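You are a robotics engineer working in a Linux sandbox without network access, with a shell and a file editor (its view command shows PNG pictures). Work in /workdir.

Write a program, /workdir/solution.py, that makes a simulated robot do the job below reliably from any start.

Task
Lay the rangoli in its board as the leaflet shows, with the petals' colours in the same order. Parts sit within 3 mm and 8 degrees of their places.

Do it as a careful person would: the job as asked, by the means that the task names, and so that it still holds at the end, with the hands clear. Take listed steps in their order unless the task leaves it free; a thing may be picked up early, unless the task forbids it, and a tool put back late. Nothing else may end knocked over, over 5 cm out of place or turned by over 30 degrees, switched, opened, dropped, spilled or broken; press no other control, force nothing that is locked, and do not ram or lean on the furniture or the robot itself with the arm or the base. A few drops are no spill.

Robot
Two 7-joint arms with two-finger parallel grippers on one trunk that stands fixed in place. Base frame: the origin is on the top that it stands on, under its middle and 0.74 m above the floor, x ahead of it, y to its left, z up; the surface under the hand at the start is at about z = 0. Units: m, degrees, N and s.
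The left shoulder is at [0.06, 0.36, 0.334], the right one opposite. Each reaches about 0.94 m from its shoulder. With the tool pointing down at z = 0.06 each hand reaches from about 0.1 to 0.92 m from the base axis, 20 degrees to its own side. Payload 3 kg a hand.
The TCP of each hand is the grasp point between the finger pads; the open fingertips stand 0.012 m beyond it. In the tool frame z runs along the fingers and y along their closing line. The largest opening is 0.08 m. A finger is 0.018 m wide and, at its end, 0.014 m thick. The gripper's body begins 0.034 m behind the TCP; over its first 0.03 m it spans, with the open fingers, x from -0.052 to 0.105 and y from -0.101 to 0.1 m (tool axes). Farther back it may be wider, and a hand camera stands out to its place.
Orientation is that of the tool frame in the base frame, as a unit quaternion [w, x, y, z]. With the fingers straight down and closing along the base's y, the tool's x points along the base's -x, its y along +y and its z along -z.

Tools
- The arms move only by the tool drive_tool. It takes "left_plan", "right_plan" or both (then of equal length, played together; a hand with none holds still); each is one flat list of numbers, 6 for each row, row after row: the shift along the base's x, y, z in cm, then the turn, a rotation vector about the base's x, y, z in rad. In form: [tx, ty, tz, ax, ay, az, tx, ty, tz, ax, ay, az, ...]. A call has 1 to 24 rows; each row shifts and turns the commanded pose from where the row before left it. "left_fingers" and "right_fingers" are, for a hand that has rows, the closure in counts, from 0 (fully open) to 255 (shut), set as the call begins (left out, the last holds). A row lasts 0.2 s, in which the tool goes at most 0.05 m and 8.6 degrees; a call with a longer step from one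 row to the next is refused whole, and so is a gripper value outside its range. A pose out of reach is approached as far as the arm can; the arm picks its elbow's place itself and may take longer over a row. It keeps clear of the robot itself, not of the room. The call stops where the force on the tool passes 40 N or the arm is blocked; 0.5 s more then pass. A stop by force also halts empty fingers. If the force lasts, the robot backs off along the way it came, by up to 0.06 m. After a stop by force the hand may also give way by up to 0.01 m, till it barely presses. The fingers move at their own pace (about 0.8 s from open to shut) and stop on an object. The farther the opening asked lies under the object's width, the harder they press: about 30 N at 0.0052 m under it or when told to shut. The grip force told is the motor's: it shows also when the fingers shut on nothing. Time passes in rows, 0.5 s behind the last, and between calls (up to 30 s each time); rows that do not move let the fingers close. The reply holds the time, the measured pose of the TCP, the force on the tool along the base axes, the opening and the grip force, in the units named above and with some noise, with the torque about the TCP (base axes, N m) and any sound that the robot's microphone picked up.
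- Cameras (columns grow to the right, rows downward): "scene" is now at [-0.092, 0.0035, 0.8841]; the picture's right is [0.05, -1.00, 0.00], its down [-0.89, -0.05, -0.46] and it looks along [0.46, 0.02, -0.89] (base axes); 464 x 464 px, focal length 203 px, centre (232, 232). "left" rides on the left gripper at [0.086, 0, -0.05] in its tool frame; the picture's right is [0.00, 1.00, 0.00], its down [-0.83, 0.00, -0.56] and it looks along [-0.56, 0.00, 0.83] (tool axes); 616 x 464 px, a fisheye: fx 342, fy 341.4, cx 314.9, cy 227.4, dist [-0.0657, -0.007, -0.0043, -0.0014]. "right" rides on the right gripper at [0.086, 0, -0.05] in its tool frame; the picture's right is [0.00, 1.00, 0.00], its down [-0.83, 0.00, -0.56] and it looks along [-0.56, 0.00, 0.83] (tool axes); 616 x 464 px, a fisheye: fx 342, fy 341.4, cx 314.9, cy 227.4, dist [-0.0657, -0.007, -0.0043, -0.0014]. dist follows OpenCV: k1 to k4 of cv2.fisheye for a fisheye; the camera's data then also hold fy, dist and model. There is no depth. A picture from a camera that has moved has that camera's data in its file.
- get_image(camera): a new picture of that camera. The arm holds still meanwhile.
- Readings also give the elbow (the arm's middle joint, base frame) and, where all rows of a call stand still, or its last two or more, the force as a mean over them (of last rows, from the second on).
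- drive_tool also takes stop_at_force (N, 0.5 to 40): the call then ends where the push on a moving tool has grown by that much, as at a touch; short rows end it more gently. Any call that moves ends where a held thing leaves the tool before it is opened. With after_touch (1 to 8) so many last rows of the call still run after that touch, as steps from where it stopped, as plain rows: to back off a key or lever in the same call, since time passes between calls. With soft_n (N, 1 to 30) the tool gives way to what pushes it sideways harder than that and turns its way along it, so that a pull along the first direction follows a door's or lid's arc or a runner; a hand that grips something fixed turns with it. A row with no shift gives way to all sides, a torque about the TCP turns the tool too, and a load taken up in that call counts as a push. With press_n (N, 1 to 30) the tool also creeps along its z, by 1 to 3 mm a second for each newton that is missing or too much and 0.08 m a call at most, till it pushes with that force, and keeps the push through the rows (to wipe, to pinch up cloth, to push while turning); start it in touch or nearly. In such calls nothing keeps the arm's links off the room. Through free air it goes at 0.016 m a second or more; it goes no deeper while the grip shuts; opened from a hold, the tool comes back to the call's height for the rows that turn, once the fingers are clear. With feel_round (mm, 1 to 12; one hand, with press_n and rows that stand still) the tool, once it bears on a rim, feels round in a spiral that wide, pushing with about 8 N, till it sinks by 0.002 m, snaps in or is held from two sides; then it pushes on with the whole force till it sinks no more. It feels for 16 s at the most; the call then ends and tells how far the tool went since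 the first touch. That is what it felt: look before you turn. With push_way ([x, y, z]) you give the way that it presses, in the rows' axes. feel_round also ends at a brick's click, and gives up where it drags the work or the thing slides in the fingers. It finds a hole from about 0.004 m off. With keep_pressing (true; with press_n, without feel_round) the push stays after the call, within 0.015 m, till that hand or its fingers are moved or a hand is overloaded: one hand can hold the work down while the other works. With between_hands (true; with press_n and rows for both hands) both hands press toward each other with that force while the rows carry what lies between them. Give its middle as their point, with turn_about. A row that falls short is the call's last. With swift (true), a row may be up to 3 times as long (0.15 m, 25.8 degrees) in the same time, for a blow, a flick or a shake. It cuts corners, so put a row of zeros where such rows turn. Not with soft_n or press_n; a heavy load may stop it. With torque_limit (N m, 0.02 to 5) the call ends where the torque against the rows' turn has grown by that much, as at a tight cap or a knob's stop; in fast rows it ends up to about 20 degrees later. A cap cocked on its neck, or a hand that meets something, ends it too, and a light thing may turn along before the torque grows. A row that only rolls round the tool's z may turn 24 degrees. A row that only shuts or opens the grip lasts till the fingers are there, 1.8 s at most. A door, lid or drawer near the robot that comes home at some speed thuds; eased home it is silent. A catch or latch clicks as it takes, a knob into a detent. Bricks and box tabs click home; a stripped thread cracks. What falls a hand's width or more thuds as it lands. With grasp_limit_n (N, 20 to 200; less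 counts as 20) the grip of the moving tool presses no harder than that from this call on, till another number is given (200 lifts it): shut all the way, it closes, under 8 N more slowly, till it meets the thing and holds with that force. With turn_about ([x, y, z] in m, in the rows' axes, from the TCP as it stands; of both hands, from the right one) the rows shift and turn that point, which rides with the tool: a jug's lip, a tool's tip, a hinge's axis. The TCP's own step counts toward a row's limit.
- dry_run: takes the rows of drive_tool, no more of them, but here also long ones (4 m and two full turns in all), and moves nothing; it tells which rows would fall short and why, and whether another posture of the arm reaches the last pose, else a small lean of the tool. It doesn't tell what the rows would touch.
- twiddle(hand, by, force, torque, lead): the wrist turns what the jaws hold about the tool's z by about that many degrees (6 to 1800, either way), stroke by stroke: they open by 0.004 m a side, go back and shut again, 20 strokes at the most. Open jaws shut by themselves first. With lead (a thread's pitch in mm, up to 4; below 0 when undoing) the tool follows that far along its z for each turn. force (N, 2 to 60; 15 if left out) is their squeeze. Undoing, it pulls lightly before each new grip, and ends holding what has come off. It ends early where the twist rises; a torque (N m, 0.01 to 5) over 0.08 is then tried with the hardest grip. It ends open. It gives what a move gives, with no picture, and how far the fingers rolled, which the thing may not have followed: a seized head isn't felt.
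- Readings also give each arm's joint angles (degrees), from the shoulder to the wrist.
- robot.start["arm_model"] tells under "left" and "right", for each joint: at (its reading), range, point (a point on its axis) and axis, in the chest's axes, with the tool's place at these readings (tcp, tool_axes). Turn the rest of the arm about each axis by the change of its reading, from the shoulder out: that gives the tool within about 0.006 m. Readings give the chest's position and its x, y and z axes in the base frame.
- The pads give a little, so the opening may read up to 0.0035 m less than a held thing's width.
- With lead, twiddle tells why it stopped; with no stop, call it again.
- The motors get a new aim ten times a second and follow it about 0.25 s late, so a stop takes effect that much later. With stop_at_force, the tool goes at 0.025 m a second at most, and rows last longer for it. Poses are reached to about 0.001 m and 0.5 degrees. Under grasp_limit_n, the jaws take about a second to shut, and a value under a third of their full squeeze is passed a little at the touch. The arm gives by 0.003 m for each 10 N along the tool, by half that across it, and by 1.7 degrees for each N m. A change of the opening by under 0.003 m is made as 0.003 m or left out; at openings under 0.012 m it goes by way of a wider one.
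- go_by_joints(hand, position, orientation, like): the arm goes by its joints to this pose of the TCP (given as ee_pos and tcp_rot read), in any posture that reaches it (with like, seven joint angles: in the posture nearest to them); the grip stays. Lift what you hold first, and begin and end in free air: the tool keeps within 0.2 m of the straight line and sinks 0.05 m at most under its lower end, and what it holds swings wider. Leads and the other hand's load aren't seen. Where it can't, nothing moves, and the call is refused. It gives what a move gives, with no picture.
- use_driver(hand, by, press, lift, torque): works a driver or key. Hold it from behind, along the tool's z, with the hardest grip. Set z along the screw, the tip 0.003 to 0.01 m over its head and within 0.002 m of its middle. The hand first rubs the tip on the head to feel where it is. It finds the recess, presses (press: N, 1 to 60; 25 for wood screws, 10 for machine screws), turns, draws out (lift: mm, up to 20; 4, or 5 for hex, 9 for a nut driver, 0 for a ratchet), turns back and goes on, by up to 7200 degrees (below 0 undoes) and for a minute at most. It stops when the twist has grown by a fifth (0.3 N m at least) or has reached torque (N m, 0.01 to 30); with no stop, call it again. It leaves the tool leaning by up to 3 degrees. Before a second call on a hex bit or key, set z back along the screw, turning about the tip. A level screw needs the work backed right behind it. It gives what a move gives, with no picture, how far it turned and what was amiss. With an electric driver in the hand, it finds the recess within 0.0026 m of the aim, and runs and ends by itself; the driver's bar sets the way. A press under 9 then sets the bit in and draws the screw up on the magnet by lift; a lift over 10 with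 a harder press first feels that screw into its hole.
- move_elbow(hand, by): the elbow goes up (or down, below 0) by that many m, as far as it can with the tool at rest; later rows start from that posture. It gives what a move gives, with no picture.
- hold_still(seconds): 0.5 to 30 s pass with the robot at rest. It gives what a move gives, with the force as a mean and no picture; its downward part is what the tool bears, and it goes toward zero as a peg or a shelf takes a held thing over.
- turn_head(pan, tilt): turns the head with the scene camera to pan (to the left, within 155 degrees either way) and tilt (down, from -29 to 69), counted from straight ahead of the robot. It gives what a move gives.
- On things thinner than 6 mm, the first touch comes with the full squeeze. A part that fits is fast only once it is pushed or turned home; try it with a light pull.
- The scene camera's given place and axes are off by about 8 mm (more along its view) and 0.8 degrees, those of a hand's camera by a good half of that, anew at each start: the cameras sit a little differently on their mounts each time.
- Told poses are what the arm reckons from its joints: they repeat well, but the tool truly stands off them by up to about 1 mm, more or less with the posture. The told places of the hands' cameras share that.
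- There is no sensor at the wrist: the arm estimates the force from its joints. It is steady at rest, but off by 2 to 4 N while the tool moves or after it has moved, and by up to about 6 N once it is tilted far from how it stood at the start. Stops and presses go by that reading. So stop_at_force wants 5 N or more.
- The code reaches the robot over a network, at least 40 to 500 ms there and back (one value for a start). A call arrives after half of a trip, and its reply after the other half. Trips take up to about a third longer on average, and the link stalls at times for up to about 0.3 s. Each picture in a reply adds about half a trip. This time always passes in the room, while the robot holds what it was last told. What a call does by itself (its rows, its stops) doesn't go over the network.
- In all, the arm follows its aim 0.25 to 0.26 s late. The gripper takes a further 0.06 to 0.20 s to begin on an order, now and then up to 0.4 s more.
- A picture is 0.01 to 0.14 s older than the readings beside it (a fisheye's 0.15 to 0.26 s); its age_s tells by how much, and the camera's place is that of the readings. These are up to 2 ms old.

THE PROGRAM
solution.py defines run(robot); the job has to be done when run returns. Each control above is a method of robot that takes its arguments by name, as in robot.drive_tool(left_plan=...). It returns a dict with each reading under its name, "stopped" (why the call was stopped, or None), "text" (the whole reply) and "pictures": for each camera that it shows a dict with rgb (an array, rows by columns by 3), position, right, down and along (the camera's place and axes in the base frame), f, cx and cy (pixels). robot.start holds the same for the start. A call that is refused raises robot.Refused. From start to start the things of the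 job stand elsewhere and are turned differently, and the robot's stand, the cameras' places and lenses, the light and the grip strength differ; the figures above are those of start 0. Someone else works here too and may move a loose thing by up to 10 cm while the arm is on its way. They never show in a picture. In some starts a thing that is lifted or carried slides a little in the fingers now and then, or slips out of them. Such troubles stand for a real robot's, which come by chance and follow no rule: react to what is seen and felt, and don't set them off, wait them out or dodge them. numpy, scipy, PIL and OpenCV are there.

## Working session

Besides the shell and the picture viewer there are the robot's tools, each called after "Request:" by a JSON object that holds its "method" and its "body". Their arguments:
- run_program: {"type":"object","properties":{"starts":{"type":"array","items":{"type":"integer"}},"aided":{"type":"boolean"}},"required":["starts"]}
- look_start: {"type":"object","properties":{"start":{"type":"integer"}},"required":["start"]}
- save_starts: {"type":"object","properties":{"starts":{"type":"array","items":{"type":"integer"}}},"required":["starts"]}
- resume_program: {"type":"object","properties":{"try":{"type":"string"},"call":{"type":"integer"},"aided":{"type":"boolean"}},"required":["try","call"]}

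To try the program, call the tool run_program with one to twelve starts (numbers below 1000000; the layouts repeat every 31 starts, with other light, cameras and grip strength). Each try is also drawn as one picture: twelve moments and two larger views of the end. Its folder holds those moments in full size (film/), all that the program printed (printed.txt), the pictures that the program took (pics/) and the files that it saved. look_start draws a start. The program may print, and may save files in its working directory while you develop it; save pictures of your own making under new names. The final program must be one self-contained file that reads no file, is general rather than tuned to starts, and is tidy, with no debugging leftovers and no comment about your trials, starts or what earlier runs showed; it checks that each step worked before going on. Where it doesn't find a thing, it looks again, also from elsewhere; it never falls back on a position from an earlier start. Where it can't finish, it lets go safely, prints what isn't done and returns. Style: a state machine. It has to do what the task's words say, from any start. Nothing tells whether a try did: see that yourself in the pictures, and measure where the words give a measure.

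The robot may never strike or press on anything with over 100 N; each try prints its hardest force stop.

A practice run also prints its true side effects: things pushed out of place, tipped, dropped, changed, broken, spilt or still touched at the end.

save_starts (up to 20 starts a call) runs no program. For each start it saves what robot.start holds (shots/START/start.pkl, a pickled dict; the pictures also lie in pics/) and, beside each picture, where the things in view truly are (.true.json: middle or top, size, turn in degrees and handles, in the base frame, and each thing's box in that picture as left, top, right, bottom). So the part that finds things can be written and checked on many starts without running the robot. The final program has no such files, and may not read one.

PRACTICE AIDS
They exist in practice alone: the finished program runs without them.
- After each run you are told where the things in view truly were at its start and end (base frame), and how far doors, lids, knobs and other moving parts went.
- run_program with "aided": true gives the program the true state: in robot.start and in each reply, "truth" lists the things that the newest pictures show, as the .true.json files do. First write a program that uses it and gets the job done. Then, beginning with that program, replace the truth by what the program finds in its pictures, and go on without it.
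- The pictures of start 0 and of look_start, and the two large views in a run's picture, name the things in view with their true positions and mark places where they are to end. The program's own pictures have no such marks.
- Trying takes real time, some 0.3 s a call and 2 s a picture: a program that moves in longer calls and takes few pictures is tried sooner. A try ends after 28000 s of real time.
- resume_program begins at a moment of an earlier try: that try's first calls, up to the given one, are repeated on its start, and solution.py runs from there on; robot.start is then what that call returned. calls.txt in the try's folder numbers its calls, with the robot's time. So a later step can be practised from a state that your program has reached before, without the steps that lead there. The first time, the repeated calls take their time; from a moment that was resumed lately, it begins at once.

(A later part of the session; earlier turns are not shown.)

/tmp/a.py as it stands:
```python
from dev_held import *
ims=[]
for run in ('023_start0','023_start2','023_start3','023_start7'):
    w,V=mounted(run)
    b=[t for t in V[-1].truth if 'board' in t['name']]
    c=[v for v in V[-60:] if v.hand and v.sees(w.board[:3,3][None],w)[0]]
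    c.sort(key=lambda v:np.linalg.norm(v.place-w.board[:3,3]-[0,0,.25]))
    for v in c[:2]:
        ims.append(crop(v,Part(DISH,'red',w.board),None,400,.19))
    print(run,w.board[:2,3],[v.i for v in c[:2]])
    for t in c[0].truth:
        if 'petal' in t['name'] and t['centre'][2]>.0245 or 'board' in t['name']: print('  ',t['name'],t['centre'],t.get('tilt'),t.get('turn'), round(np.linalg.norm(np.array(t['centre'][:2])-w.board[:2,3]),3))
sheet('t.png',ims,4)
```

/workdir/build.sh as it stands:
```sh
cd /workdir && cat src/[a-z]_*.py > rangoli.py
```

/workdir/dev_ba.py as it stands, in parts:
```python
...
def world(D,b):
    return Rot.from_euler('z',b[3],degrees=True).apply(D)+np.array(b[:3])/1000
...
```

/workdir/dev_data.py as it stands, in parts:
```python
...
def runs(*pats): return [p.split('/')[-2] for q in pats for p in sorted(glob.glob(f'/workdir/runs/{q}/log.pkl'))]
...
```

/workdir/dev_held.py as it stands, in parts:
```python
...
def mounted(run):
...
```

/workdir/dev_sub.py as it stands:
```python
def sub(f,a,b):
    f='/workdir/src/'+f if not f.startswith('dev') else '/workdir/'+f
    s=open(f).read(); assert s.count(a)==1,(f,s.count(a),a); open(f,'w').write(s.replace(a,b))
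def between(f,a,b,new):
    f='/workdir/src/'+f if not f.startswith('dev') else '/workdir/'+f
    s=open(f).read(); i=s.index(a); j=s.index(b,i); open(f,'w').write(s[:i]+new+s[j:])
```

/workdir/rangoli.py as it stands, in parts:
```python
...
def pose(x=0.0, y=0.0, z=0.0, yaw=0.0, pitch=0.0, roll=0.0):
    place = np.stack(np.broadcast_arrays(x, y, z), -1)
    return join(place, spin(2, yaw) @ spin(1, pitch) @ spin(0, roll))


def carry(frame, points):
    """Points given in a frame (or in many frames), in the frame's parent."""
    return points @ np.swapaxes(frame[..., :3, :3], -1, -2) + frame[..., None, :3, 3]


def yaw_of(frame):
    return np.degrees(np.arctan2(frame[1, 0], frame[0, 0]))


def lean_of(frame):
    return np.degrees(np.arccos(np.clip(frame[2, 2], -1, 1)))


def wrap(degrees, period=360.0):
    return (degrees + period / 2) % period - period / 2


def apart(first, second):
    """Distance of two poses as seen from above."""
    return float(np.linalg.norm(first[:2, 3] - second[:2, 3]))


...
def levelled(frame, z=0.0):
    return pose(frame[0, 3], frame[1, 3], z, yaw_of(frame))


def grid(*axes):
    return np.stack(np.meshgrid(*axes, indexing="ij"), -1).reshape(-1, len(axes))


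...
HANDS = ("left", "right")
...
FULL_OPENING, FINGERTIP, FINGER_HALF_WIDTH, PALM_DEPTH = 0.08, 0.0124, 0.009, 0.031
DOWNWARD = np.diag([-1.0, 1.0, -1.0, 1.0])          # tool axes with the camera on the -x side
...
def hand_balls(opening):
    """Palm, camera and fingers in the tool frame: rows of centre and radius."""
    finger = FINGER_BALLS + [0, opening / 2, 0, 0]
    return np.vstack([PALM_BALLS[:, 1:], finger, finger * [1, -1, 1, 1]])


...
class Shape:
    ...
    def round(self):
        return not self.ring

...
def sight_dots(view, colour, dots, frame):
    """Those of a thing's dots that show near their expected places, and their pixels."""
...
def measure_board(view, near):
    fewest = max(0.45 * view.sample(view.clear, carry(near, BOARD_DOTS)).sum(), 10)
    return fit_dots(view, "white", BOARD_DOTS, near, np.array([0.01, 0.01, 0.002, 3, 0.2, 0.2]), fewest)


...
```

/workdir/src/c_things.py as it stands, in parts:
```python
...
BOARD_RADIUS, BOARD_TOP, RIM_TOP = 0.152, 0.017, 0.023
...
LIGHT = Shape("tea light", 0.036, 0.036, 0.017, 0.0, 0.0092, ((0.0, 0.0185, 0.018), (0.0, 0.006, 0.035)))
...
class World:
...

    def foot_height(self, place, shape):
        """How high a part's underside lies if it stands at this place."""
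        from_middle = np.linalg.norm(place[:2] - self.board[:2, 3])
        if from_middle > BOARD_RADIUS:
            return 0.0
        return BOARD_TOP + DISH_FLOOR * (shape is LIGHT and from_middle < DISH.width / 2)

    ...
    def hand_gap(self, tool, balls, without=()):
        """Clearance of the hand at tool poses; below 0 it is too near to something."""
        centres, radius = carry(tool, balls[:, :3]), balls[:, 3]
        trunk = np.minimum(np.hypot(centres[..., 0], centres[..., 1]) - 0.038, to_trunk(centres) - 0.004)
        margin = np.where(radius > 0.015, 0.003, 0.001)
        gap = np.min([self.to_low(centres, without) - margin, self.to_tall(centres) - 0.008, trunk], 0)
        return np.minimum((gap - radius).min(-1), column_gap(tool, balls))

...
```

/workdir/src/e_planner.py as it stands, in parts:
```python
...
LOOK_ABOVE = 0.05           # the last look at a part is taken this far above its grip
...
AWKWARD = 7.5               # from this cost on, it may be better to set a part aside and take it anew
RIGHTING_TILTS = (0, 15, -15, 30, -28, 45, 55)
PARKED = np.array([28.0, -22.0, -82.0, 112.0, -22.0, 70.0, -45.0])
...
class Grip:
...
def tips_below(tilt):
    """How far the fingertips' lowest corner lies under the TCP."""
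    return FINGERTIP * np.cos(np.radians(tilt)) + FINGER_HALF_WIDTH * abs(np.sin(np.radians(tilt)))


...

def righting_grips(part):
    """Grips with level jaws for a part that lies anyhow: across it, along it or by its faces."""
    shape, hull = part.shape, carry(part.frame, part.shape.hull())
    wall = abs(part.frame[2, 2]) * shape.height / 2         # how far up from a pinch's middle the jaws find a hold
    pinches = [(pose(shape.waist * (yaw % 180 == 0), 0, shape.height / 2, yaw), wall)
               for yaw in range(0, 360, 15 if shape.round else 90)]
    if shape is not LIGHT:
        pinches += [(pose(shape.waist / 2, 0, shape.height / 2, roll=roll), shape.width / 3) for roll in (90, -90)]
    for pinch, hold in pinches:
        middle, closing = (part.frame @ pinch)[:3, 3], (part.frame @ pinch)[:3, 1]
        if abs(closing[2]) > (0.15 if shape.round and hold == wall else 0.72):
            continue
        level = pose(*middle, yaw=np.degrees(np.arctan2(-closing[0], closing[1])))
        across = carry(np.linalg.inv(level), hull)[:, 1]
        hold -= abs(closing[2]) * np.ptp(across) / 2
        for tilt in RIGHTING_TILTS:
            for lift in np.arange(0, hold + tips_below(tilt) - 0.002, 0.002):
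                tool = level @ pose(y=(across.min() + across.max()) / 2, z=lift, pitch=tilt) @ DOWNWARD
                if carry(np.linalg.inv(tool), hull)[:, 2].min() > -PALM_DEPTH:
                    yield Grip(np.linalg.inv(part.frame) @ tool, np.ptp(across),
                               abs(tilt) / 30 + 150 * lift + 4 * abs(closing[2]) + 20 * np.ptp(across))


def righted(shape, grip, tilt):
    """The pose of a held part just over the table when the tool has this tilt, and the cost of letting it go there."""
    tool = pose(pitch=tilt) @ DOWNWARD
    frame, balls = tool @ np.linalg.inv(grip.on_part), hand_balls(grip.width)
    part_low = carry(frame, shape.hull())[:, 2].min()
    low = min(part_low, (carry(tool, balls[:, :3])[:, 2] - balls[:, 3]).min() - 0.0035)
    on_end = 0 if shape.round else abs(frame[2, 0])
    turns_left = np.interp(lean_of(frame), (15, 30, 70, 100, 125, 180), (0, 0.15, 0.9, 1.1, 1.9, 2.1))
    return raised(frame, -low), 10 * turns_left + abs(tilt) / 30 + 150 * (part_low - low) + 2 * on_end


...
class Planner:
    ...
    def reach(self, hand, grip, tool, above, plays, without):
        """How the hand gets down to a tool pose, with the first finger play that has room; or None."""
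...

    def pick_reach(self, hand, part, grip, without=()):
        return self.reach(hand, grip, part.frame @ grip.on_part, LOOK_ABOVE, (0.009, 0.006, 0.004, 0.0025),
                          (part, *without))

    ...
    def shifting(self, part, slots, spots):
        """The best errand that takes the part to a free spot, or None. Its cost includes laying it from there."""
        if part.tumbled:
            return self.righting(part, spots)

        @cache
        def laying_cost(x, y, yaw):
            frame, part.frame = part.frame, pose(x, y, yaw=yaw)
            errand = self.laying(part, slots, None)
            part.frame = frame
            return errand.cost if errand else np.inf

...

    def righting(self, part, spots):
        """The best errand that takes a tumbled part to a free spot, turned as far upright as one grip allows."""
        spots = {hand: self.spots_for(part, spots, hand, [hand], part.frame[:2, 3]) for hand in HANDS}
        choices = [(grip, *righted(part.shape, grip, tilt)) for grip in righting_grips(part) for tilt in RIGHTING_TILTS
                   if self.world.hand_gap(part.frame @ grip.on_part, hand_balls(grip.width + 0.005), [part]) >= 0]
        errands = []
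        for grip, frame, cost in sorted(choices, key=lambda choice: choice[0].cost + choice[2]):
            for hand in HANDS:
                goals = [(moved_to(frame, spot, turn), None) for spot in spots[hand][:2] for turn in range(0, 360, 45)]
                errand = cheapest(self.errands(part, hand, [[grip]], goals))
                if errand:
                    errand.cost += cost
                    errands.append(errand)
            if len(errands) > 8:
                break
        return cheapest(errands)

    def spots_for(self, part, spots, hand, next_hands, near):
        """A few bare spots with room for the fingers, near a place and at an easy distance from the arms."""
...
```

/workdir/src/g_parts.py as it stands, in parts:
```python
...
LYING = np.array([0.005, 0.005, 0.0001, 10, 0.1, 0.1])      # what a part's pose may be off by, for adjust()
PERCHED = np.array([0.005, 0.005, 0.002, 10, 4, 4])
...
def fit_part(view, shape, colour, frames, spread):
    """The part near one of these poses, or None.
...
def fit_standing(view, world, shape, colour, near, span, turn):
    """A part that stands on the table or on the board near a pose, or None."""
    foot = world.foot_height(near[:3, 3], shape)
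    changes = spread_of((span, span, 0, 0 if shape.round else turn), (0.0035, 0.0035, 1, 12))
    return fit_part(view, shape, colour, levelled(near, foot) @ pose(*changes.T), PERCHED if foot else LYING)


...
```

View /workdir/pics/t.png

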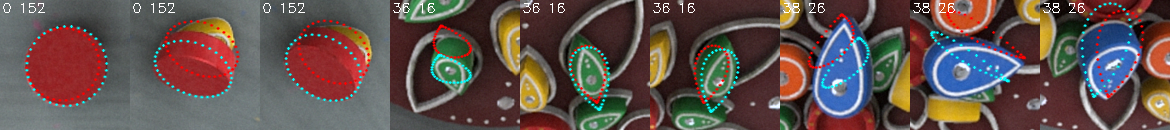

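```bash
cd /workdir; echo $PYTHONPATH; cp /tmp/a.py dev_a.py; OMP_NUM_THREADS=1 python3 dev_a.py
```

```text
023_start0 [ 0.365 -0.065] [396, 342]
   rangoli board [0.365, -0.065, 0.012] 0 None 0.0
   small yellow petal [0.36, -0.124, 0.027] 0 None 0.059
   small green petal [0.427, -0.077, 0.031] 40 None 0.063
   small yellow petal [0.316, -0.031, 0.027] 0 None 0.06
   small green petal [0.37, -0.006, 0.027] 0 None 0.059
   small yellow petal [0.419, -0.039, 0.027] 0 None 0.06
   small green petal [0.312, -0.09, 0.027] 0 None 0.059
023_start2 [ 0.364 -0.071] [368, 361]
   rangoli board [0.364, -0.071, 0.012] 0 None 0.0
   small yellow petal [0.412, -0.037, 0.027] 0 None 0.059
   small green petal [0.316, -0.105, 0.027] 0 None 0.059
   small yellow petal [0.31, -0.045, 0.027] 0 None 0.06
   small green petal [0.359, -0.011, 0.027] 0 None 0.06
   small yellow petal [0.369, -0.13, 0.027] 0 None 0.059
   small green petal [0.418, -0.096, 0.027] 0 None 0.06
   large pink petal [0.253, 0.008, 0.027] 0 None 0.136
   large orange petal [0.466, 0.004, 0.027] 0 None 0.127
   large blue petal [0.32, -0.166, 0.027] 0 None 0.105
   large pink petal [0.425, -0.158, 0.027] 0 None 0.106
   large orange petal [0.469, -0.061, 0.027] 0 None 0.105
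   large blue petal [0.407, 0.025, 0.027] 0 None 0.105
023_start3 [ 0.362 -0.149] [571, 487]
   rangoli board [0.362, -0.149, 0.012] 0 None 0.0
   small green petal [0.432, -0.168, 0.032] 114 None 0.073
   small yellow petal [0.31, -0.119, 0.027] 0 None 0.06
   small green petal [0.413, -0.18, 0.027] 0 None 0.06
   small yellow petal [0.414, -0.12, 0.027] 0 None 0.06
   small green petal [0.363, -0.09, 0.027] 0 None 0.059
023_start7 [ 0.403 -0.16 ] [567, 496]
   rangoli board [0.403, -0.16, 0.012] 0 None 0.0
   small yellow petal [0.403, -0.219, 0.027] 0 None 0.059
   small green petal [0.455, -0.19, 0.027] 0 None 0.06
   small yellow petal [0.455, -0.13, 0.027] 0 None 0.06
   small green petal [0.352, -0.19, 0.027] 0 None 0.059
   small yellow petal [0.351, -0.131, 0.027] 0 None 0.06
   small green petal [0.402, -0.1, 0.027] 0 None 0.06
   large pink petal [0.348, -0.069, 0.027] 0 None 0.106
   large orange petal [0.298, -0.161, 0.027] 0 None 0.105
   large blue petal [0.393, -0.28, 0.027] 0 None 0.12
   large orange petal [0.508, -0.159, 0.027] 0 None 0.105
   large blue petal [0.454, -0.069, 0.027] 0 None 0.104
```

View /workdir/pics/t.png

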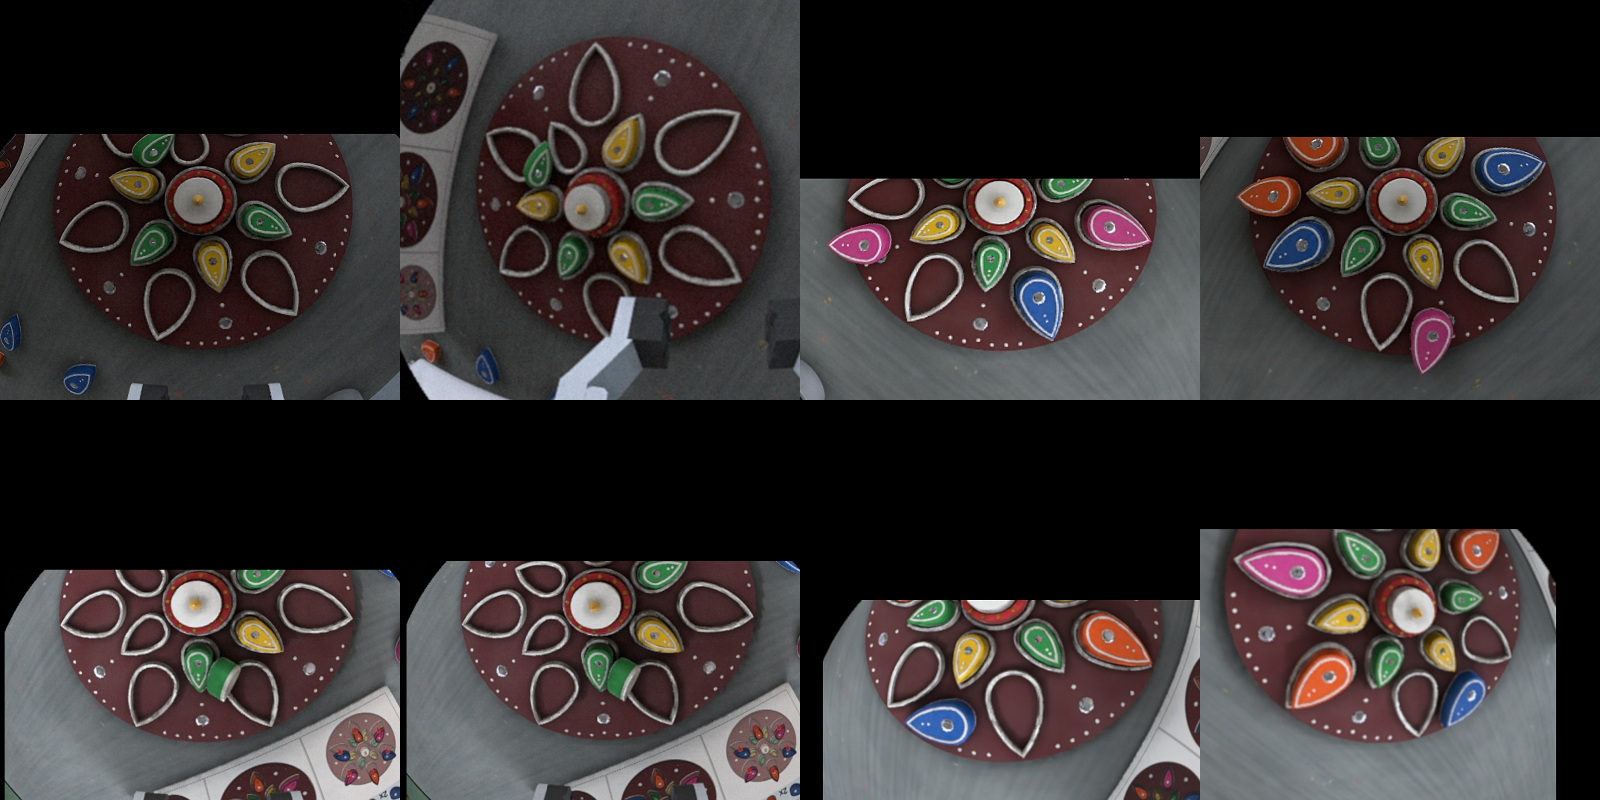

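```bash
cd /workdir; cat src/f_board.py | sed -n 1,125p; cat dev_plan.py | head -40; sed -n 136,195p runs/023_start3/calls.txt | cut -c1-110
```

```text
# ---------------------------------------------------------------- finding the board and the leaflet

HUES = {"red": 0, "orange": 15, "yellow": 44, "green": 133, "blue": 218, "pink": 328}
# The leaflet's six pictures: middle on the page, radius and brightness. The last shows the rangoli from above.
PANELS = np.array([(0.197, 0.138, 0.052, 0.15), (0.197, 0.0, 0.052, 0.5), (0.197, -0.137, 0.052, 0.5),
                   (0.056, 0.139, 0.048, 0.5), (0.073, 0.0, 0.06, 0.15), (0.067, -0.135, 0.054, 0.15)])


def paint(rgb, colour):
    """How strongly pixels show a colour."""
    if colour == "white":
        return rgb.min(-1)
    hue = np.radians(HUES[colour] - np.array([0, 120, 240]))
    return rgb @ np.float32(np.cos(hue)) - 1.5 * np.abs(rgb @ np.float32(np.sin(hue)))


def purity(rgb, colour):
    """The same, whatever the exposure."""
    return paint(rgb, colour) / (rgb.max(-1) + 40)


def saturation(rgb):
    return np.ptp(rgb, axis=-1) / (rgb.max(-1) + 40)


def spread_of(spans, steps):
    """Changes of pose on a grid: spans and steps go with the first arguments of pose()."""
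    return grid(*(np.arange(-round(span / step), round(span / step) + 1) * step for span, step in zip(spans, steps)))


def best_match(view, image, points, tones, near, spans, steps):
    """The level pose at which a pattern of points and tones fits an image best, and how well (up to 1)."""
    spans, steps = np.array(spans, float), np.array(steps, float)
    for _ in range(3):
        frames = pose(*(spread_of(spans, steps) + [*near[:3, 3], yaw_of(near)]).T)
        smooth = cv2.GaussianBlur(image, (0, 0), max(0.4 * steps[0] * view.scale(near[:3, 3]), 0.5))
        pixels = view.project(carry(frames, points))
        shown = read_pixels(view.clear, pixels).astype(float)
        seen, meant = (shown * (values - (shown * values).sum(1, keepdims=True) / (shown.sum(1, keepdims=True) + 1e-9))
                       for values in (read_pixels(smooth, pixels), tones))
        scores = (seen * meant).sum(1) / (np.linalg.norm(seen, axis=1) * np.linalg.norm(meant, axis=1) + 1e-9)
        scores *= np.minimum(shown.mean(1) / 0.5, 1)
        near = frames[scores.argmax()]
        spans, steps = np.where(spans > 0, steps, 0), steps / 3
    return near, scores.max()


def spot_board(view, near, span):
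    """The board as a dark red disc, or None. Its turn stays unknown."""
    inner = np.vstack([circle(radius, BOARD_TOP, count) for radius, count in ((0.05, 8), (0.1, 16), (0.138, 32))])
    outer = circle(0.172, 0, 32)
    redness = np.clip(purity(view.rgb, "red"), 0, 0.2)
    board, score = best_match(view, redness, np.vstack([inner, outer]), np.r_[np.ones(len(inner)), np.zeros(len(outer))],
                              near, (span, span, 0, 0), (0.015, 0.015, 1, 1))
    return board if score > 0.5 else None


def spot_rims(view, near):
    """The board by the white rims of its pockets, or None."""
    def rims(out):
        return np.vstack([circle(0.026 + out, RIM_TOP, 12)]
                         + [carry(pose(yaw=turn + first), teardrop(a + out, b + out, RIM_TOP, count, shift=shape.ring))
                            for shape, first, a, b, count in ((SMALL, 0, 0.021, 0.0156, 8), (LARGE, 30, 0.0335, 0.0247, 12))
                            for turn in range(0, 360, 60)])

    white, dark = rims(0.0035), rims(-0.003)
    board, score = best_match(view, paint(view.rgb, "white"), np.vstack([white, dark]),
                              np.r_[np.ones(len(white)), np.zeros(len(dark))], near,
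                              (0.016, 0.016, 0.008, 30), (0.004, 0.004, 0.008, 3))
    return board if score > 0.5 else None


def sight_dots(view, colour, dots, frame):
    """Those of a thing's dots that show near their expected places, and their pixels."""
    patch = spread_of((0.004, 0.004, 0), (0.0005, 0.0005, 1))
    patch = patch[np.linalg.norm(patch, axis=1) < 0.0041]
    places = dots
    for _ in range(3):
        values = view.sample(view.paint(colour), carry(frame, places[:, None] + patch))
        low, high = np.percentile(values, 30, axis=1), values.max(1)
        weights = np.clip(values - (0.6 * low + 0.4 * high)[:, None], 1e-6, None)
        weights /= weights.sum(1, keepdims=True)
        places = places + weights @ patch
    good = ((weights @ (patch ** 2).sum(1) < 0.0021 ** 2) & (high > 1.4 * low + 8)
            & view.sample(view.clear, carry(frame, places[:, None] + patch / 2)).all(1)
            & (np.linalg.norm(places - dots, axis=1) < 0.005))
    return dots[good], view.project(carry(frame, places[good]))


def adjust(frame, misfit, spread):
    """The pose near `frame` with the least misfit in pixels, outliers aside.

    spread: by how much the arguments of pose() may be expected to change.
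    """
    change, step = np.zeros(6), 1e-3
    for _ in range(8):
        trials = misfit(frame @ pose(*((change + step * np.eye(7, 6)) * spread).T)).reshape(7, -1)
        error, slopes = trials[6], (trials[:6] - trials[6]) / step
        weighted = slopes / (1 + (error / max(0.6, 1.5 * np.median(np.abs(error)))) ** 2)
        change -= np.linalg.solve(weighted @ slopes.T + np.eye(6), weighted @ error + change)
    return frame @ pose(*change * spread)


def fit_dots(view, colour, all_dots, near, spread, fewest):
    """The exact pose of a dotted thing as this camera sees it, or None."""
    frame = near
    for _ in range(2):
        dots, pixels = sight_dots(view, colour, all_dots, frame)
        if len(dots) < fewest:
            return None
        frame = adjust(near, lambda trial: view.project(carry(trial, dots)) - pixels, spread)
    errors = np.linalg.norm(view.project(carry(frame, dots)) - pixels, axis=1)
    return frame if (errors < max(1.2, 0.0006 * view.scale(frame[:3, 3]))).sum() >= fewest else None


def measure_board(view, near):
    fewest = max(0.45 * view.sample(view.clear, carry(near, BOARD_DOTS)).sum(), 10)
    return fit_dots(view, "white", BOARD_DOTS, near, np.array([0.01, 0.01, 0.002, 3, 0.2, 0.2]), fewest)


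def locate_board(view, near, span):
    """The board's exact pose within a span of where it was, or None. Of its six like turns, the nearest."""
    board = spot_board(view, levelled(near), span)
    for step in (spot_rims, measure_board):
        board = None if board is None else step(view, board)
import sys,time
from dev_common import truth,load
from rangoli import *
np.set_printoptions(precision=3,suppress=True,linewidth=200)
def parts_from(T):
    out=[]
    for t in T:
        n=t['name']; c=t['centre']
        if 'petal' in n: sh=LARGE if 'large' in n else SMALL; col=n.split()[1]
        elif 'dish' in n: sh,col=DISH,'red'
        elif 'light' in n: sh,col=LIGHT,'white'
        else: continue
        out.append(Part(sh,col,pose(c[0],c[1],t['foot_top_z'][0],yaw=t['yaw'])))
    return out
def world_from(T):
    w=World(); w.unknown_below=0
    for t in T:
        c=t['centre']
        if t['name']=='rangoli board': w.board=pose(c[0],c[1],0,yaw=wrap(t['yaw'],60))
        if t['name']=='leaflet': w.leaflet=pose(c[0],c[1],0,yaw=wrap(t['yaw']+90,180))@pose(x=-LEAFLET_DEPTH/2)
        if 'mug' in t['name']: w.mug=np.array([c[0],c[1]+.016,.08])
    w.parts=parts_from(T); return w
def slots_std():
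    S=[Slot(DISH,'red',pose(z=BOARD_TOP)),Slot(LIGHT,'white',pose(z=BOARD_TOP+DISH_FLOOR))]
    for k in range(6): S.append(Slot(SMALL,['green','yellow'][k%2],pose(yaw=-60*k)@pose(x=SMALL.ring,z=BOARD_TOP)))
    for k in range(6): S.append(Slot(LARGE,['orange','pink','blue'][k%3],pose(yaw=30-60*k)@pose(x=LARGE.ring,z=BOARD_TOP)))
    return S
if __name__=='__main__':
  print(tool_pose('right',PARKED))
  for s in map(int,sys.argv[1:]):
    w=world_from(truth(s)); S=slots_std(); done=[]; w.mug=w.mug if w.mug is not None else np.array([.68,w.board[1,3]+.53,.08]); J={h:PARKED.copy() for h in HANDS}; P=Planner(w,lambda h:J[h],lambda h,T:column_gap(T,hand_balls(.04))>.006); hand='right'
    spots=grid(np.arange(.1,.66,.02),np.arange(-.7,.7,.02)); spots=spots[np.linalg.norm(spots-w.board[:2,3],axis=1)<.38]; log=[]; t0=time.time()
    for sh in LAYING_ORDER:
        while True:
            todo=[p for p in w.parts if p.shape is sh and p not in done]
            if not todo: break
            es=[e for p in todo if (e:=P.laying(p,S,hand))]
            if not es or min(e.cost for e in es)>7.5:
                es+=[e for p in ([min(es,key=lambda e:e.cost).part] if es else todo) if (e:=P.shifting(p,S,spots))]
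            if not es:
136 267.0 s go_by_joints
137 269.5 s go_by_joints
138 269.9 s get_image
139 273.7 s go_by_joints
140 276.1 s go_by_joints
141 279.2 s go_by_joints
142 282.3 s go_by_joints
143 284.5 s go_by_joints
144 285.0 s get_image
145 285.6 s dry_run
146 289.0 s drive_tool
147 290.6 s drive_tool
148 291.9 s drive_tool
149 293.8 s go_by_joints
150 297.0 s go_by_joints
151 297.5 s get_image
152 297.9 s dry_run
153 298.9 s drive_tool
154 301.8 s drive_tool
155 302.8 s drive_tool
156 304.0 s drive_tool
157 304.5 s get_image
158 310.9 s dry_run
159 311.1 s dry_run
160 311.3 s dry_run
161 311.7 s dry_run
162 311.9 s dry_run
163 312.0 s dry_run
164 315.7 s dry_run
165 315.8 s dry_run
166 316.6 s dry_run
167 316.8 s dry_run
168 317.0 s dry_run
169 317.2 s dry_run
170 317.3 s dry_run
171 317.5 s dry_run
172 317.6 s dry_run
173 317.8 s dry_run
174 318.0 s dry_run
175 318.5 s dry_run
176 318.6 s dry_run
177 319.1 s dry_run
178 319.3 s dry_run
179 319.9 s dry_run
180 320.1 s dry_run
181 320.3 s dry_run
182 320.5 s dry_run
183 320.9 s dry_run
184 321.0 s dry_run
185 321.3 s dry_run
186 321.4 s dry_run
187 321.5 s dry_run
188 321.7 s dry_run
189 322.0 s dry_run
190 322.3 s dry_run
191 322.5 s dry_run
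192 325.3 s go_by_joints
193 327.8 s go_by_joints
194 328.3 s get_image
195 328.7 s dry_run
```

```bash
cd /workdir; cat src/a_geometry.py src/h_arms.py src/d_view.py
```

```text
"""Lay a rangoli in its board as the leaflet shows.

The job is a state machine (class Job). It finds the board, calibrates the hand
cameras on the board's dots, reads the leaflet, maps the loose parts and then
lays them in the leaflet's order: dish, tea light, small petals, large petals.
Lengths are in metres, angles in degrees, poses are 4 x 4 matrices in the base frame.
"""
import time
from dataclasses import dataclass
from functools import cache

import cv2
import numpy as np
from scipy.optimize import least_squares
from scipy.sparse.csgraph import dijkstra
from scipy.spatial.transform import Rotation


# ---------------------------------------------------------------- geometry

def spin(axis, degrees):
    """Rotation matrices about a coordinate axis."""
    angle = np.radians(np.asarray(degrees, float))
    i, j = (axis + 1) % 3, (axis + 2) % 3
    matrix = np.zeros(angle.shape + (3, 3))
    matrix[..., axis, axis] = 1
    matrix[..., i, i] = matrix[..., j, j] = np.cos(angle)
    matrix[..., j, i] = np.sin(angle)
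    matrix[..., i, j] = -np.sin(angle)
    return matrix


def join(place, axes):
    """Poses from places and rotation matrices."""
    shape = np.broadcast_shapes(np.shape(place)[:-1], np.shape(axes)[:-2])
    matrix = np.zeros(shape + (4, 4))
    matrix[..., :3, :3], matrix[..., :3, 3], matrix[..., 3, 3] = axes, place, 1
    return matrix


def pose(x=0.0, y=0.0, z=0.0, yaw=0.0, pitch=0.0, roll=0.0):
    place = np.stack(np.broadcast_arrays(x, y, z), -1)
    return join(place, spin(2, yaw) @ spin(1, pitch) @ spin(0, roll))


def carry(frame, points):
    """Points given in a frame (or in many frames), in the frame's parent."""
    return points @ np.swapaxes(frame[..., :3, :3], -1, -2) + frame[..., None, :3, 3]


def yaw_of(frame):
    return np.degrees(np.arctan2(frame[1, 0], frame[0, 0]))


def lean_of(frame):
    return np.degrees(np.arccos(np.clip(frame[2, 2], -1, 1)))


def wrap(degrees, period=360.0):
    return (degrees + period / 2) % period - period / 2


def apart(first, second):
    """Distance of two poses as seen from above."""
    return float(np.linalg.norm(first[:2, 3] - second[:2, 3]))


def raised(frame, by):
    return pose(z=by) @ frame


def moved_to(frame, spot, turn):
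    """A pose at the same height over another spot, turned about the vertical."""
    return join([*spot, frame[2, 3]], spin(2, turn) @ frame[:3, :3])


def levelled(frame, z=0.0):
    return pose(frame[0, 3], frame[1, 3], z, yaw_of(frame))


def grid(*axes):
    return np.stack(np.meshgrid(*axes, indexing="ij"), -1).reshape(-1, len(axes))


def circle(radius, z, count):
    angle = np.arange(count) * 2 * np.pi / count
    return np.stack([radius * np.cos(angle), radius * np.sin(angle), np.full(count, z)], -1)


def teardrop(half_length, swell, z, count, power=1.0, shift=0.0):
    """A petal's contour, anticlockwise from its tip, which points along x."""
    t = (np.arange(count) + 0.5) * 2 * np.pi / count
    return np.stack([shift + half_length * np.cos(t), swell * np.sin(t) * np.sin(t / 2) ** power,
                     np.full(count, z)], -1)


def to_posts(points, posts):
    """Distance of points from the nearest upright cylinder (rows of x, y, radius, top)."""
    if not len(posts):
        return np.full(points.shape[:-1], np.inf)
    posts = np.asarray(posts)
    side = np.hypot(points[..., 0, None] - posts[:, 0], points[..., 1, None] - posts[:, 1]) - posts[:, 2]
    above = points[..., 2, None] - posts[:, 3]
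    return np.where((side > 0) & (above > 0), np.hypot(side, above), np.maximum(side, above)).min(-1)


def to_box(points, low, high):
    out = np.maximum(low - points, points - high)
    return np.linalg.norm(np.maximum(out, 0), axis=-1) + np.minimum(out.max(-1), 0)


# ---------------------------------------------------------------- driving the robot

ROW_TIME, MOST_ROWS = 0.2, 24
TOUCH_FORCE, GRIP_FORCE = 8.0, 20.0


class Arms:
    """The robot's controls in terms of poses, with its last readings."""

    def __init__(self, robot):
        self.robot, self.reading = robot, robot.start
        self.aim = {hand: self.tool(hand) for hand in HANDS}
        self.verdicts = {}

    def joints(self, hand):
        return np.array(self.reading[f"{hand}_joint angles"], float)

    def tool(self, hand):
        w, x, y, z = self.reading[f"{hand}_tcp_rot"]
        return join(np.array(self.reading[f"{hand}_ee_pos"], float), Rotation.from_quat([x, y, z, w]).as_matrix())

    def width(self, hand):
        return self.reading[f"{hand}_width"]

    def rows(self, hand, legs):
        """Rows that lead from the present aim through the legs, each a pose and a speed."""
        rows, last = [], self.aim[hand]
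        for target, speed in legs:
            shift = target[:3, 3] - last[:3, 3]
            turn = Rotation.from_matrix(target[:3, :3] @ last[:3, :3].T).as_rotvec()
            count = int(max(np.linalg.norm(shift) / (speed * ROW_TIME), np.degrees(np.linalg.norm(turn)) / 7)) + 1
            rows += [np.r_[shift * 100, turn] / count] * count
            last = target
        return np.array(rows)

    def in_reach(self, hand, *targets):
        rows = self.rows(hand, [(target, 0.2) for target in targets])[:MOST_ROWS]
        return "fall short" not in self.robot.dry_run(**{f"{hand}_plan": rows.ravel().tolist()})["text"]

    def can_take(self, hand, tool):
        """Whether any posture of the arm reaches a pose."""
        key = hand, tool.round(3).tobytes()
        if key not in self.verdicts:
            text = self.robot.dry_run(**{f"{hand}_plan": self.rows(hand, [(tool, 1)]).sum(0).tolist()})["text"]
            self.verdicts[key] = "fall short" not in text or "another posture" in text
        return self.verdicts[key]

    def drive(self, hand, *legs, feeling=False, opening=None):
        """Moves along straight legs. Returns whether the hand went all the way."""
        rows, extras = self.rows(hand, legs), {}
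        if feeling:
            extras["stop_at_force"] = TOUCH_FORCE
        if opening is not None:
            extras["grasp_limit_n"] = GRIP_FORCE
            extras[f"{hand}_fingers"] = round(255 * (1 - min(opening / FULL_OPENING, 1)))
        for first in range(0, len(rows), MOST_ROWS):
            plan = rows[first:first + MOST_ROWS].ravel().tolist()
            self.reading = self.robot.drive_tool(**{f"{hand}_plan": plan}, **extras)
            if self.reading["stopped"]:
                break
        arrived = not self.reading["stopped"] and np.linalg.norm((self.tool(hand) - legs[-1][0])[:3, 3]) < 0.004
        self.aim[hand] = legs[-1][0] if arrived else self.tool(hand)
        return arrived

    def fingers(self, hand, opening):
        self.drive(hand, (self.aim[hand], 1), opening=opening)

    def wait(self, seconds):
        self.reading = self.robot.hold_still(seconds=seconds)

    def swing(self, hand, goal, splits=3):
        """Goes straight through joint space, in pieces short enough for the controller to take them so."""
        way = np.linspace(self.joints(hand), goal, 13)
        places = tool_pose(hand, way)[:, :3, 3]
        sinks = places[:, 2].min() < places[[0, -1], 2].min() - 0.006
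        bulges = np.linalg.norm(places - np.linspace(places[0], places[-1], 13), axis=1).max() > 0.13
        middle = way[places[:, 2].argmin() if sinks else 6]
        if (sinks or bulges) and splits:
            return self.swing(hand, middle, splits - 1) and self.swing(hand, goal, splits - 1)
        target = tool_pose(hand, goal)
        x, y, z, w = Rotation.from_matrix(target[:3, :3]).as_quat().tolist()
        try:
            self.reading = self.robot.go_by_joints(hand=hand, position=target[:3, 3].tolist(),
                                                   orientation=[w, x, y, z], like=goal.tolist())
        except self.robot.Refused:
            long = splits and np.abs(goal - way[0]).max() > 25
            return bool(long) and self.swing(hand, middle, splits - 1) and self.swing(hand, goal, splits - 1)
        arrived = not self.reading["stopped"] and np.linalg.norm((self.tool(hand) - target)[:3, 3]) < 0.006
        self.aim[hand] = target if arrived else self.tool(hand)
        return arrived

    def view(self, camera):
        """A picture taken after the arm has come to rest."""
        time.sleep(0.35)
        picture = self.robot.get_image(camera=camera)["pictures"][camera]
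        return View(picture, camera, self.tool(camera), self.width(camera)) if camera in HANDS else View(picture)


# ---------------------------------------------------------------- pictures

class View:
    """A picture with its camera. For a hand camera, `clear` leaves out the hand and the dark corners."""

    def __init__(self, picture, hand=None, tool=None, opening=FULL_OPENING):
        u, _, v = np.linalg.svd(np.array([picture[axis] for axis in ("right", "down", "along")], float).T)
        self.told = join(np.array(picture["position"], float), u @ v)
        self.focal = np.array([picture["f"], picture.get("fy", picture["f"])])
        self.centre = np.array([picture["cx"], picture["cy"]])
        self.distortion = np.array(picture["dist"], float) if picture.get("model") == "fisheye" else None
        self.raw = np.asarray(picture["rgb"], np.float32)
        self.hand, self.tool, self.opening = hand, tool, opening
        self.correct(np.eye(4), 1)

    def correct(self, mount_error, gains):
        """Applies what is known of the camera's seat on its mount and of its colour cast."""
        self.frame, self.rgb, self.paints = self.told @ mount_error, self.raw * np.float32(gains), {}
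        self.clear = np.full(self.rgb.shape[:2], self.hand is None, np.uint8)
        if self.hand:
            cv2.circle(self.clear, self.centre.round().astype(int), int(0.9 * self.focal[0]), 1, -1)
            self.clear[:4] = self.clear[-4:] = 0
            balls = hand_balls(self.opening)
            balls = balls[(np.abs(balls[:, 0]) < 0.02) & (balls[:, 2] > -0.06)]
            centres = carry(self.tool, balls[:, :3])
            for pixel, radius in zip(self.project(centres), (balls[:, 3] + 0.003) * self.scale(centres)):
                cv2.circle(self.clear, pixel.round().astype(int), int(radius), 0, -1)
        return self

    def paint(self, colour):
        if colour not in self.paints:
            self.paints[colour] = cv2.GaussianBlur(np.maximum(paint(self.rgb, colour), 0), (0, 0), 0.6)
        return self.paints[colour]

    @property
    def place(self):
        return self.frame[:3, 3]

    def scale(self, points):
        """Pixels for a metre at these points."""
        return self.focal[0] / np.linalg.norm(points - self.place, axis=-1)

    def project(self, points, frame=None):
        frame = self.frame if frame is None else frame
        local = (points - frame[:3, 3]) @ frame[:3, :3]
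        if self.distortion is None:
            return self.centre + self.focal * local[..., :2] / np.maximum(local[..., 2:], 1e-3)
        off_axis = np.hypot(local[..., :1], local[..., 1:2]) + 1e-9
        angle = np.minimum(np.arctan2(off_axis, local[..., 2:]), 1.4)
        bent = angle * np.polyval([*self.distortion[::-1], 1], angle ** 2)
        return self.centre + self.focal * local[..., :2] * bent / off_axis

    def ground(self, pixels, height):
        """Where the rays of pixels come down to a height."""
        flat = (np.reshape(pixels, (-1, 1, 2)) - self.centre) / self.focal
        if self.distortion is not None:
            flat = cv2.fisheye.undistortPoints(flat, np.eye(3), self.distortion)
        rays = np.column_stack([flat[:, 0], np.ones(len(flat))]) @ self.frame[:3, :3].T
        return self.place + rays * (height - self.place[2]) / np.minimum(rays[:, 2:], -1e-3)

    def sample(self, image, points, frame=None):
        return read_pixels(image, self.project(points, frame))

    def sees(self, points, world, frame=None):
        """Whether points lie in the clear part of the picture, with nothing known in between."""
        place = (self.frame if frame is None else frame)[:3, 3]
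        between = points[..., None, :] + np.linspace(0, 0.8, 9)[:, None] * (place - points)[..., None, :]
        columns = [(*shoulder[:2], 0.07, 0.42) for shoulder in SHOULDER.values()]
        gap = np.minimum(to_trunk(between), to_posts(between, columns))
        if world.leaflet is not None:
            gap = np.minimum(gap, world.to_leaflet(between))
        return (self.sample(self.clear, points, frame) > 0) & (gap.min(-1) > 0.003)


def read_pixels(image, pixels):
    """Interpolated values of an image at pixels of any shape; 0 outside it."""
    flat = pixels.reshape(-1, 2).astype(np.float32)
    padded = np.vstack([flat, np.zeros((1000 - len(flat) % 1000, 2), np.float32)]).reshape(-1, 1000, 2)
    values = cv2.remap(image, padded, None, cv2.INTER_LINEAR).reshape(-1, *image.shape[2:])
    return values[:len(flat)].reshape(pixels.shape[:-1] + image.shape[2:])
```

```bash
cd /workdir; cat > dev_a.py <<'E'
from dev_held import *
for run in runs('023*','021*'):
    w,V=mounted(run); out=[]
    for v in V:
        if v.hand and v.tag not in('calibrate','read_leaflet') and apart(v.tool,w.board)<BOARD_RADIUS:
            tb=[t for t in v.truth if 'board' in t['name']]
            B=w.board.copy()
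            if tb: B=pose(*tb[0]['centre'][:2],0,yaw=wrap(tb[0]['yaw'],60))
            b=measure_board(v,B)
            if b is None: out.append((v.i,v.tag,None)); continue
            e=np.abs(carry(b,BOARD_DOTS)-carry(B,BOARD_DOTS))[:,:2].max(); sl=.002+.016*np.linalg.norm(v.place-B[:3,3])
            if e>.6*sl: out.append((v.i,v.tag,round(e*1e3,1),round(sl*1e3,1),round(wrap(yaw_of(b)-yaw_of(B)),1),((b-B)[:3,3]*1e3).round(1).tolist(),len(sight_dots(v,'white',BOARD_DOTS,B)[0])))
    print(run,out)
E
OMP_NUM_THREADS=1 python3 dev_a.py 2>&1 | sed 's/np.float64//g' | cut -c1-1500
```

```text
023_start0 []
023_start10 []
023_start14 []
023_start2 [(139, 'align', (2.7), (4.4), (-1.0), [0.0, -0.2, 0.1], 16), (154, 'align', (4.1), (5.1), (-0.9), [-1.8, 1.2, -0.3], 25), (161, 'check', (4.1), (5.1), (-0.9), [-1.7, 1.5, -0.5], 23), (282, 'align', (3.7), (5.7), (-0.9), [1.3, 1.5, 0.4], 26), (288, 'check', (4.4), (5.7), (-0.9), [0.7, 2.0, -0.1], 29), (313, 'align', (3.3), (4.4), (-1.0), [1.0, 0.4, 0.1], 20), (319, 'check', (3.5), (4.3), (-1.0), [1.1, 0.4, -0.1], 19), (321, 'survey', (4.8), (7.0), (-0.9), [-0.6, 2.5, -0.4], 38), (409, 'survey', (5.2), (6.4), (-0.9), [-2.8, 0.4, -0.0], 31), (481, 'approach', None)]
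023_start3 []
023_start7 []
021_start34 [(115, 'align', (3.5), (4.4), (-0.7), [1.9, -0.0, 0.1], 19), (121, 'align', (3.4), (4.4), (-0.6), [1.8, 0.1, -0.0], 19), (127, 'check', (3.5), (4.4), (-0.7), [1.9, -0.0, -0.1], 22)]
021_start36 []
021_start37 []
021_start58 []
```

```bash
cd /workdir; cat dev_sub.py; cat > /tmp/e.py <<'E'
from dev_sub import *
f='src/e_planner.py'
between(f,'def righting_grips(part):','def righted(shape','''def pinches_of(part):
    """Ways to close level jaws on a part that lies anyhow: by its walls or by its faces.

    Each is a level pose midway between the jaws, their width, how far above that pose they find a hold, and a cost.
    """
    shape, hull = part.shape, carry(part.frame, part.shape.hull())
    wall = abs(part.frame[2, 2]) * shape.height / 2
    pinches = [(pose(shape.waist * abs(np.cos(np.radians(yaw))), 0, shape.height / 2, yaw), wall,
                0 if shape.round else 3 * bool(yaw % 90)) for yaw in range(0, 360, 15 if shape.round else 30)]
    if shape is not LIGHT:
        pinches += [(pose(shape.waist / 2, 0, shape.height / 2, roll=roll), shape.width / 3, 0) for roll in (90, -90)]
    for pinch, hold, cost in pinches:
        middle, closing = (part.frame @ pinch)[:3, 3], (part.frame @ pinch)[:3, 1]
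        if abs(closing[2]) < (0.15 if shape.round and hold == wall else 0.72):
            level = pose(*middle, yaw=np.degrees(np.arctan2(-closing[0], closing[1])))
            across = carry(np.linalg.inv(level), hull)[:, 1]
            width = np.ptp(across)
            yield (level @ pose(y=across.min() + width / 2), width, hold - abs(closing[2]) * width / 2,
                   cost + 4 * abs(closing[2]) + 20 * width)


''')
sub(f,'''    turns_left = np.interp(lean_of(frame), (15, 30, 70, 100, 125, 180), (0, 0.15, 0.9, 1.1, 1.9, 2.1))''',
'''    turns_left = np.interp(lean_of(frame), (0, 30, 70, 100, 125, 180), (0, 0.2, 0.9, 1.1, 1.9, 2.1))''')
between(f,'    def righting(self','        errands = []\n','''    def righting_grips(self, part):
        """For each pinch, tilt and place along the pads, the lowest grips for which there is room."""
        hull = carry(part.frame, part.shape.hull()[::4])
        for level, width, hold, cost in pinches_of(part):
            for tilt, aside in grid(RIGHTING_TILTS, (0, 0.004, -0.004, 0.008, -0.008)):
                lifts = np.arange(0, max(hold + tips_below(tilt) - 0.002, 0.001), 0.002)
                tools = level @ pose(x=aside, z=lifts, pitch=tilt) @ DOWNWARD
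                under_palm = carry(np.linalg.inv(tools), hull)[..., 2].min(1) > -PALM_DEPTH
                free = [under_palm & (self.world.hand_gap(tools, hand_balls(width + 2 * play), [part]) >= 0)
                        for play in (PICKING_PLAYS[1], PICKING_PLAYS[-1])]
                for lowest in {some.argmax() for some in free if some.any()}:
                    yield Grip(np.linalg.inv(part.frame) @ tools[lowest], width,
                               cost + abs(tilt) / 30 + 150 * lifts[lowest] + 300 * abs(aside))

    def righting(self, part, spots):
        """The best errand that takes a part from anyhow to a free spot, turned as far upright as one grip allows."""
        spots = {hand: self.spots_for(part, spots, hand, [hand], part.frame[:2, 3]) for hand in HANDS}
        choices = [(grip, *righted(part.shape, grip, tilt)) for grip in self.righting_grips(part) for tilt in RIGHTING_TILTS]
''')
sub(f,'''        return self.reach(hand, grip, part.frame @ grip.on_part, LOOK_ABOVE, (0.009, 0.006, 0.004, 0.0025),
                          (part, *without))''','''        return self.reach(hand, grip, part.frame @ grip.on_part, LOOK_ABOVE, PICKING_PLAYS, [part])''')
sub(f,'def pick_reach(self, hand, part, grip, without=()):','def pick_reach(self, hand, part, grip):')
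sub(f,'RIGHTING_TILTS = (','PICKING_PLAYS = (0.009, 0.006, 0.004, 0.0025)       # between each open finger and the part\nRIGHTING_TILTS = (')
sub(f,'''        if part.tumbled:
            return self.righting(part, spots)''','''        if part.tumbled or self.world.on_board(part):
            return self.righting(part, spots)''')
f='src/c_things.py'
sub(f,'''    def foot_height(self''','''    def on_board(self, part):
        return apart(part.frame, self.board) < BOARD_RADIUS + 0.005

    def foot_height(self''')
f='src/g_parts.py'
sub(f,'''    return fit_part(view, shape, colour, levelled(near, foot) @ pose(*changes.T), PERCHED if foot else LYING)
''','''    part = fit_part(view, shape, colour, levelled(near, foot) @ pose(*changes.T), PERCHED if foot else LYING)
    if part and lean_of(part.frame) < 3 and part.frame[2, 3] < foot + 0.0015:
        part.frame = levelled(part.frame @ pose(z=shape.height / 2), foot)
    return part
''')
E
cp /tmp/e.py dev_e.py; python3 dev_e.py; grep -n "pick_reach" src/*.py; sh build.sh
```

```text
def sub(f,a,b):
    f='/workdir/src/'+f if not f.startswith('dev') else '/workdir/'+f
    s=open(f).read(); assert s.count(a)==1,(f,s.count(a),a); open(f,'w').write(s.replace(a,b))
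def between(f,a,b,new):
    f='/workdir/src/'+f if not f.startswith('dev') else '/workdir/'+f
    s=open(f).read(); i=s.index(a); j=s.index(b,i); open(f,'w').write(s[:i]+new+s[j:])
src/e_planner.py:170:    def pick_reach(self, hand, part, grip, without=()):
src/e_planner.py:193:            picks = [reach for grip in group if (reach := self.pick_reach(hand, part, grip))]
src/i_job.py:353:        errand.pick = self.planner.pick_reach(errand.hand, part, errand.pick.grip)Traceback (most recent call last):
  File "/workdir/dev_e.py", line 3, in <module>
    between(f,'def righting_grips(part):','def righted(shape','''def pinches_of(part):
    ~~~~~~~^^^^^^^^^^^^^^^^^^^^^^^^^^^^^^^^^^^^^^^^^^^^^^^^^^^^^^^^^^^^^^^^^^^^^^^^^^^
        """Ways to close level jaws on a part that lies anyhow: by its walls or by its faces.
        ^^^^^^^^^^^^^^^^^^^^^^^^^^^^^^^^^^^^^^^^^^^^^^^^^^^^^^^^^^^^^^^^^^^^^^^^^^^^^^^^^^^^^
    ...<18 lines>...
    
    
    ''')
    ^^^^
  File "/workdir/dev_sub.py", line 6, in between
    s=open(f).read(); i=s.index(a); j=s.index(b,i); open(f,'w').write(s[:i]+new+s[j:])
      ~~~~^^^
FileNotFoundError: [Errno 2] No such file or directory: '/workdir/src/src/e_planner.py'
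```

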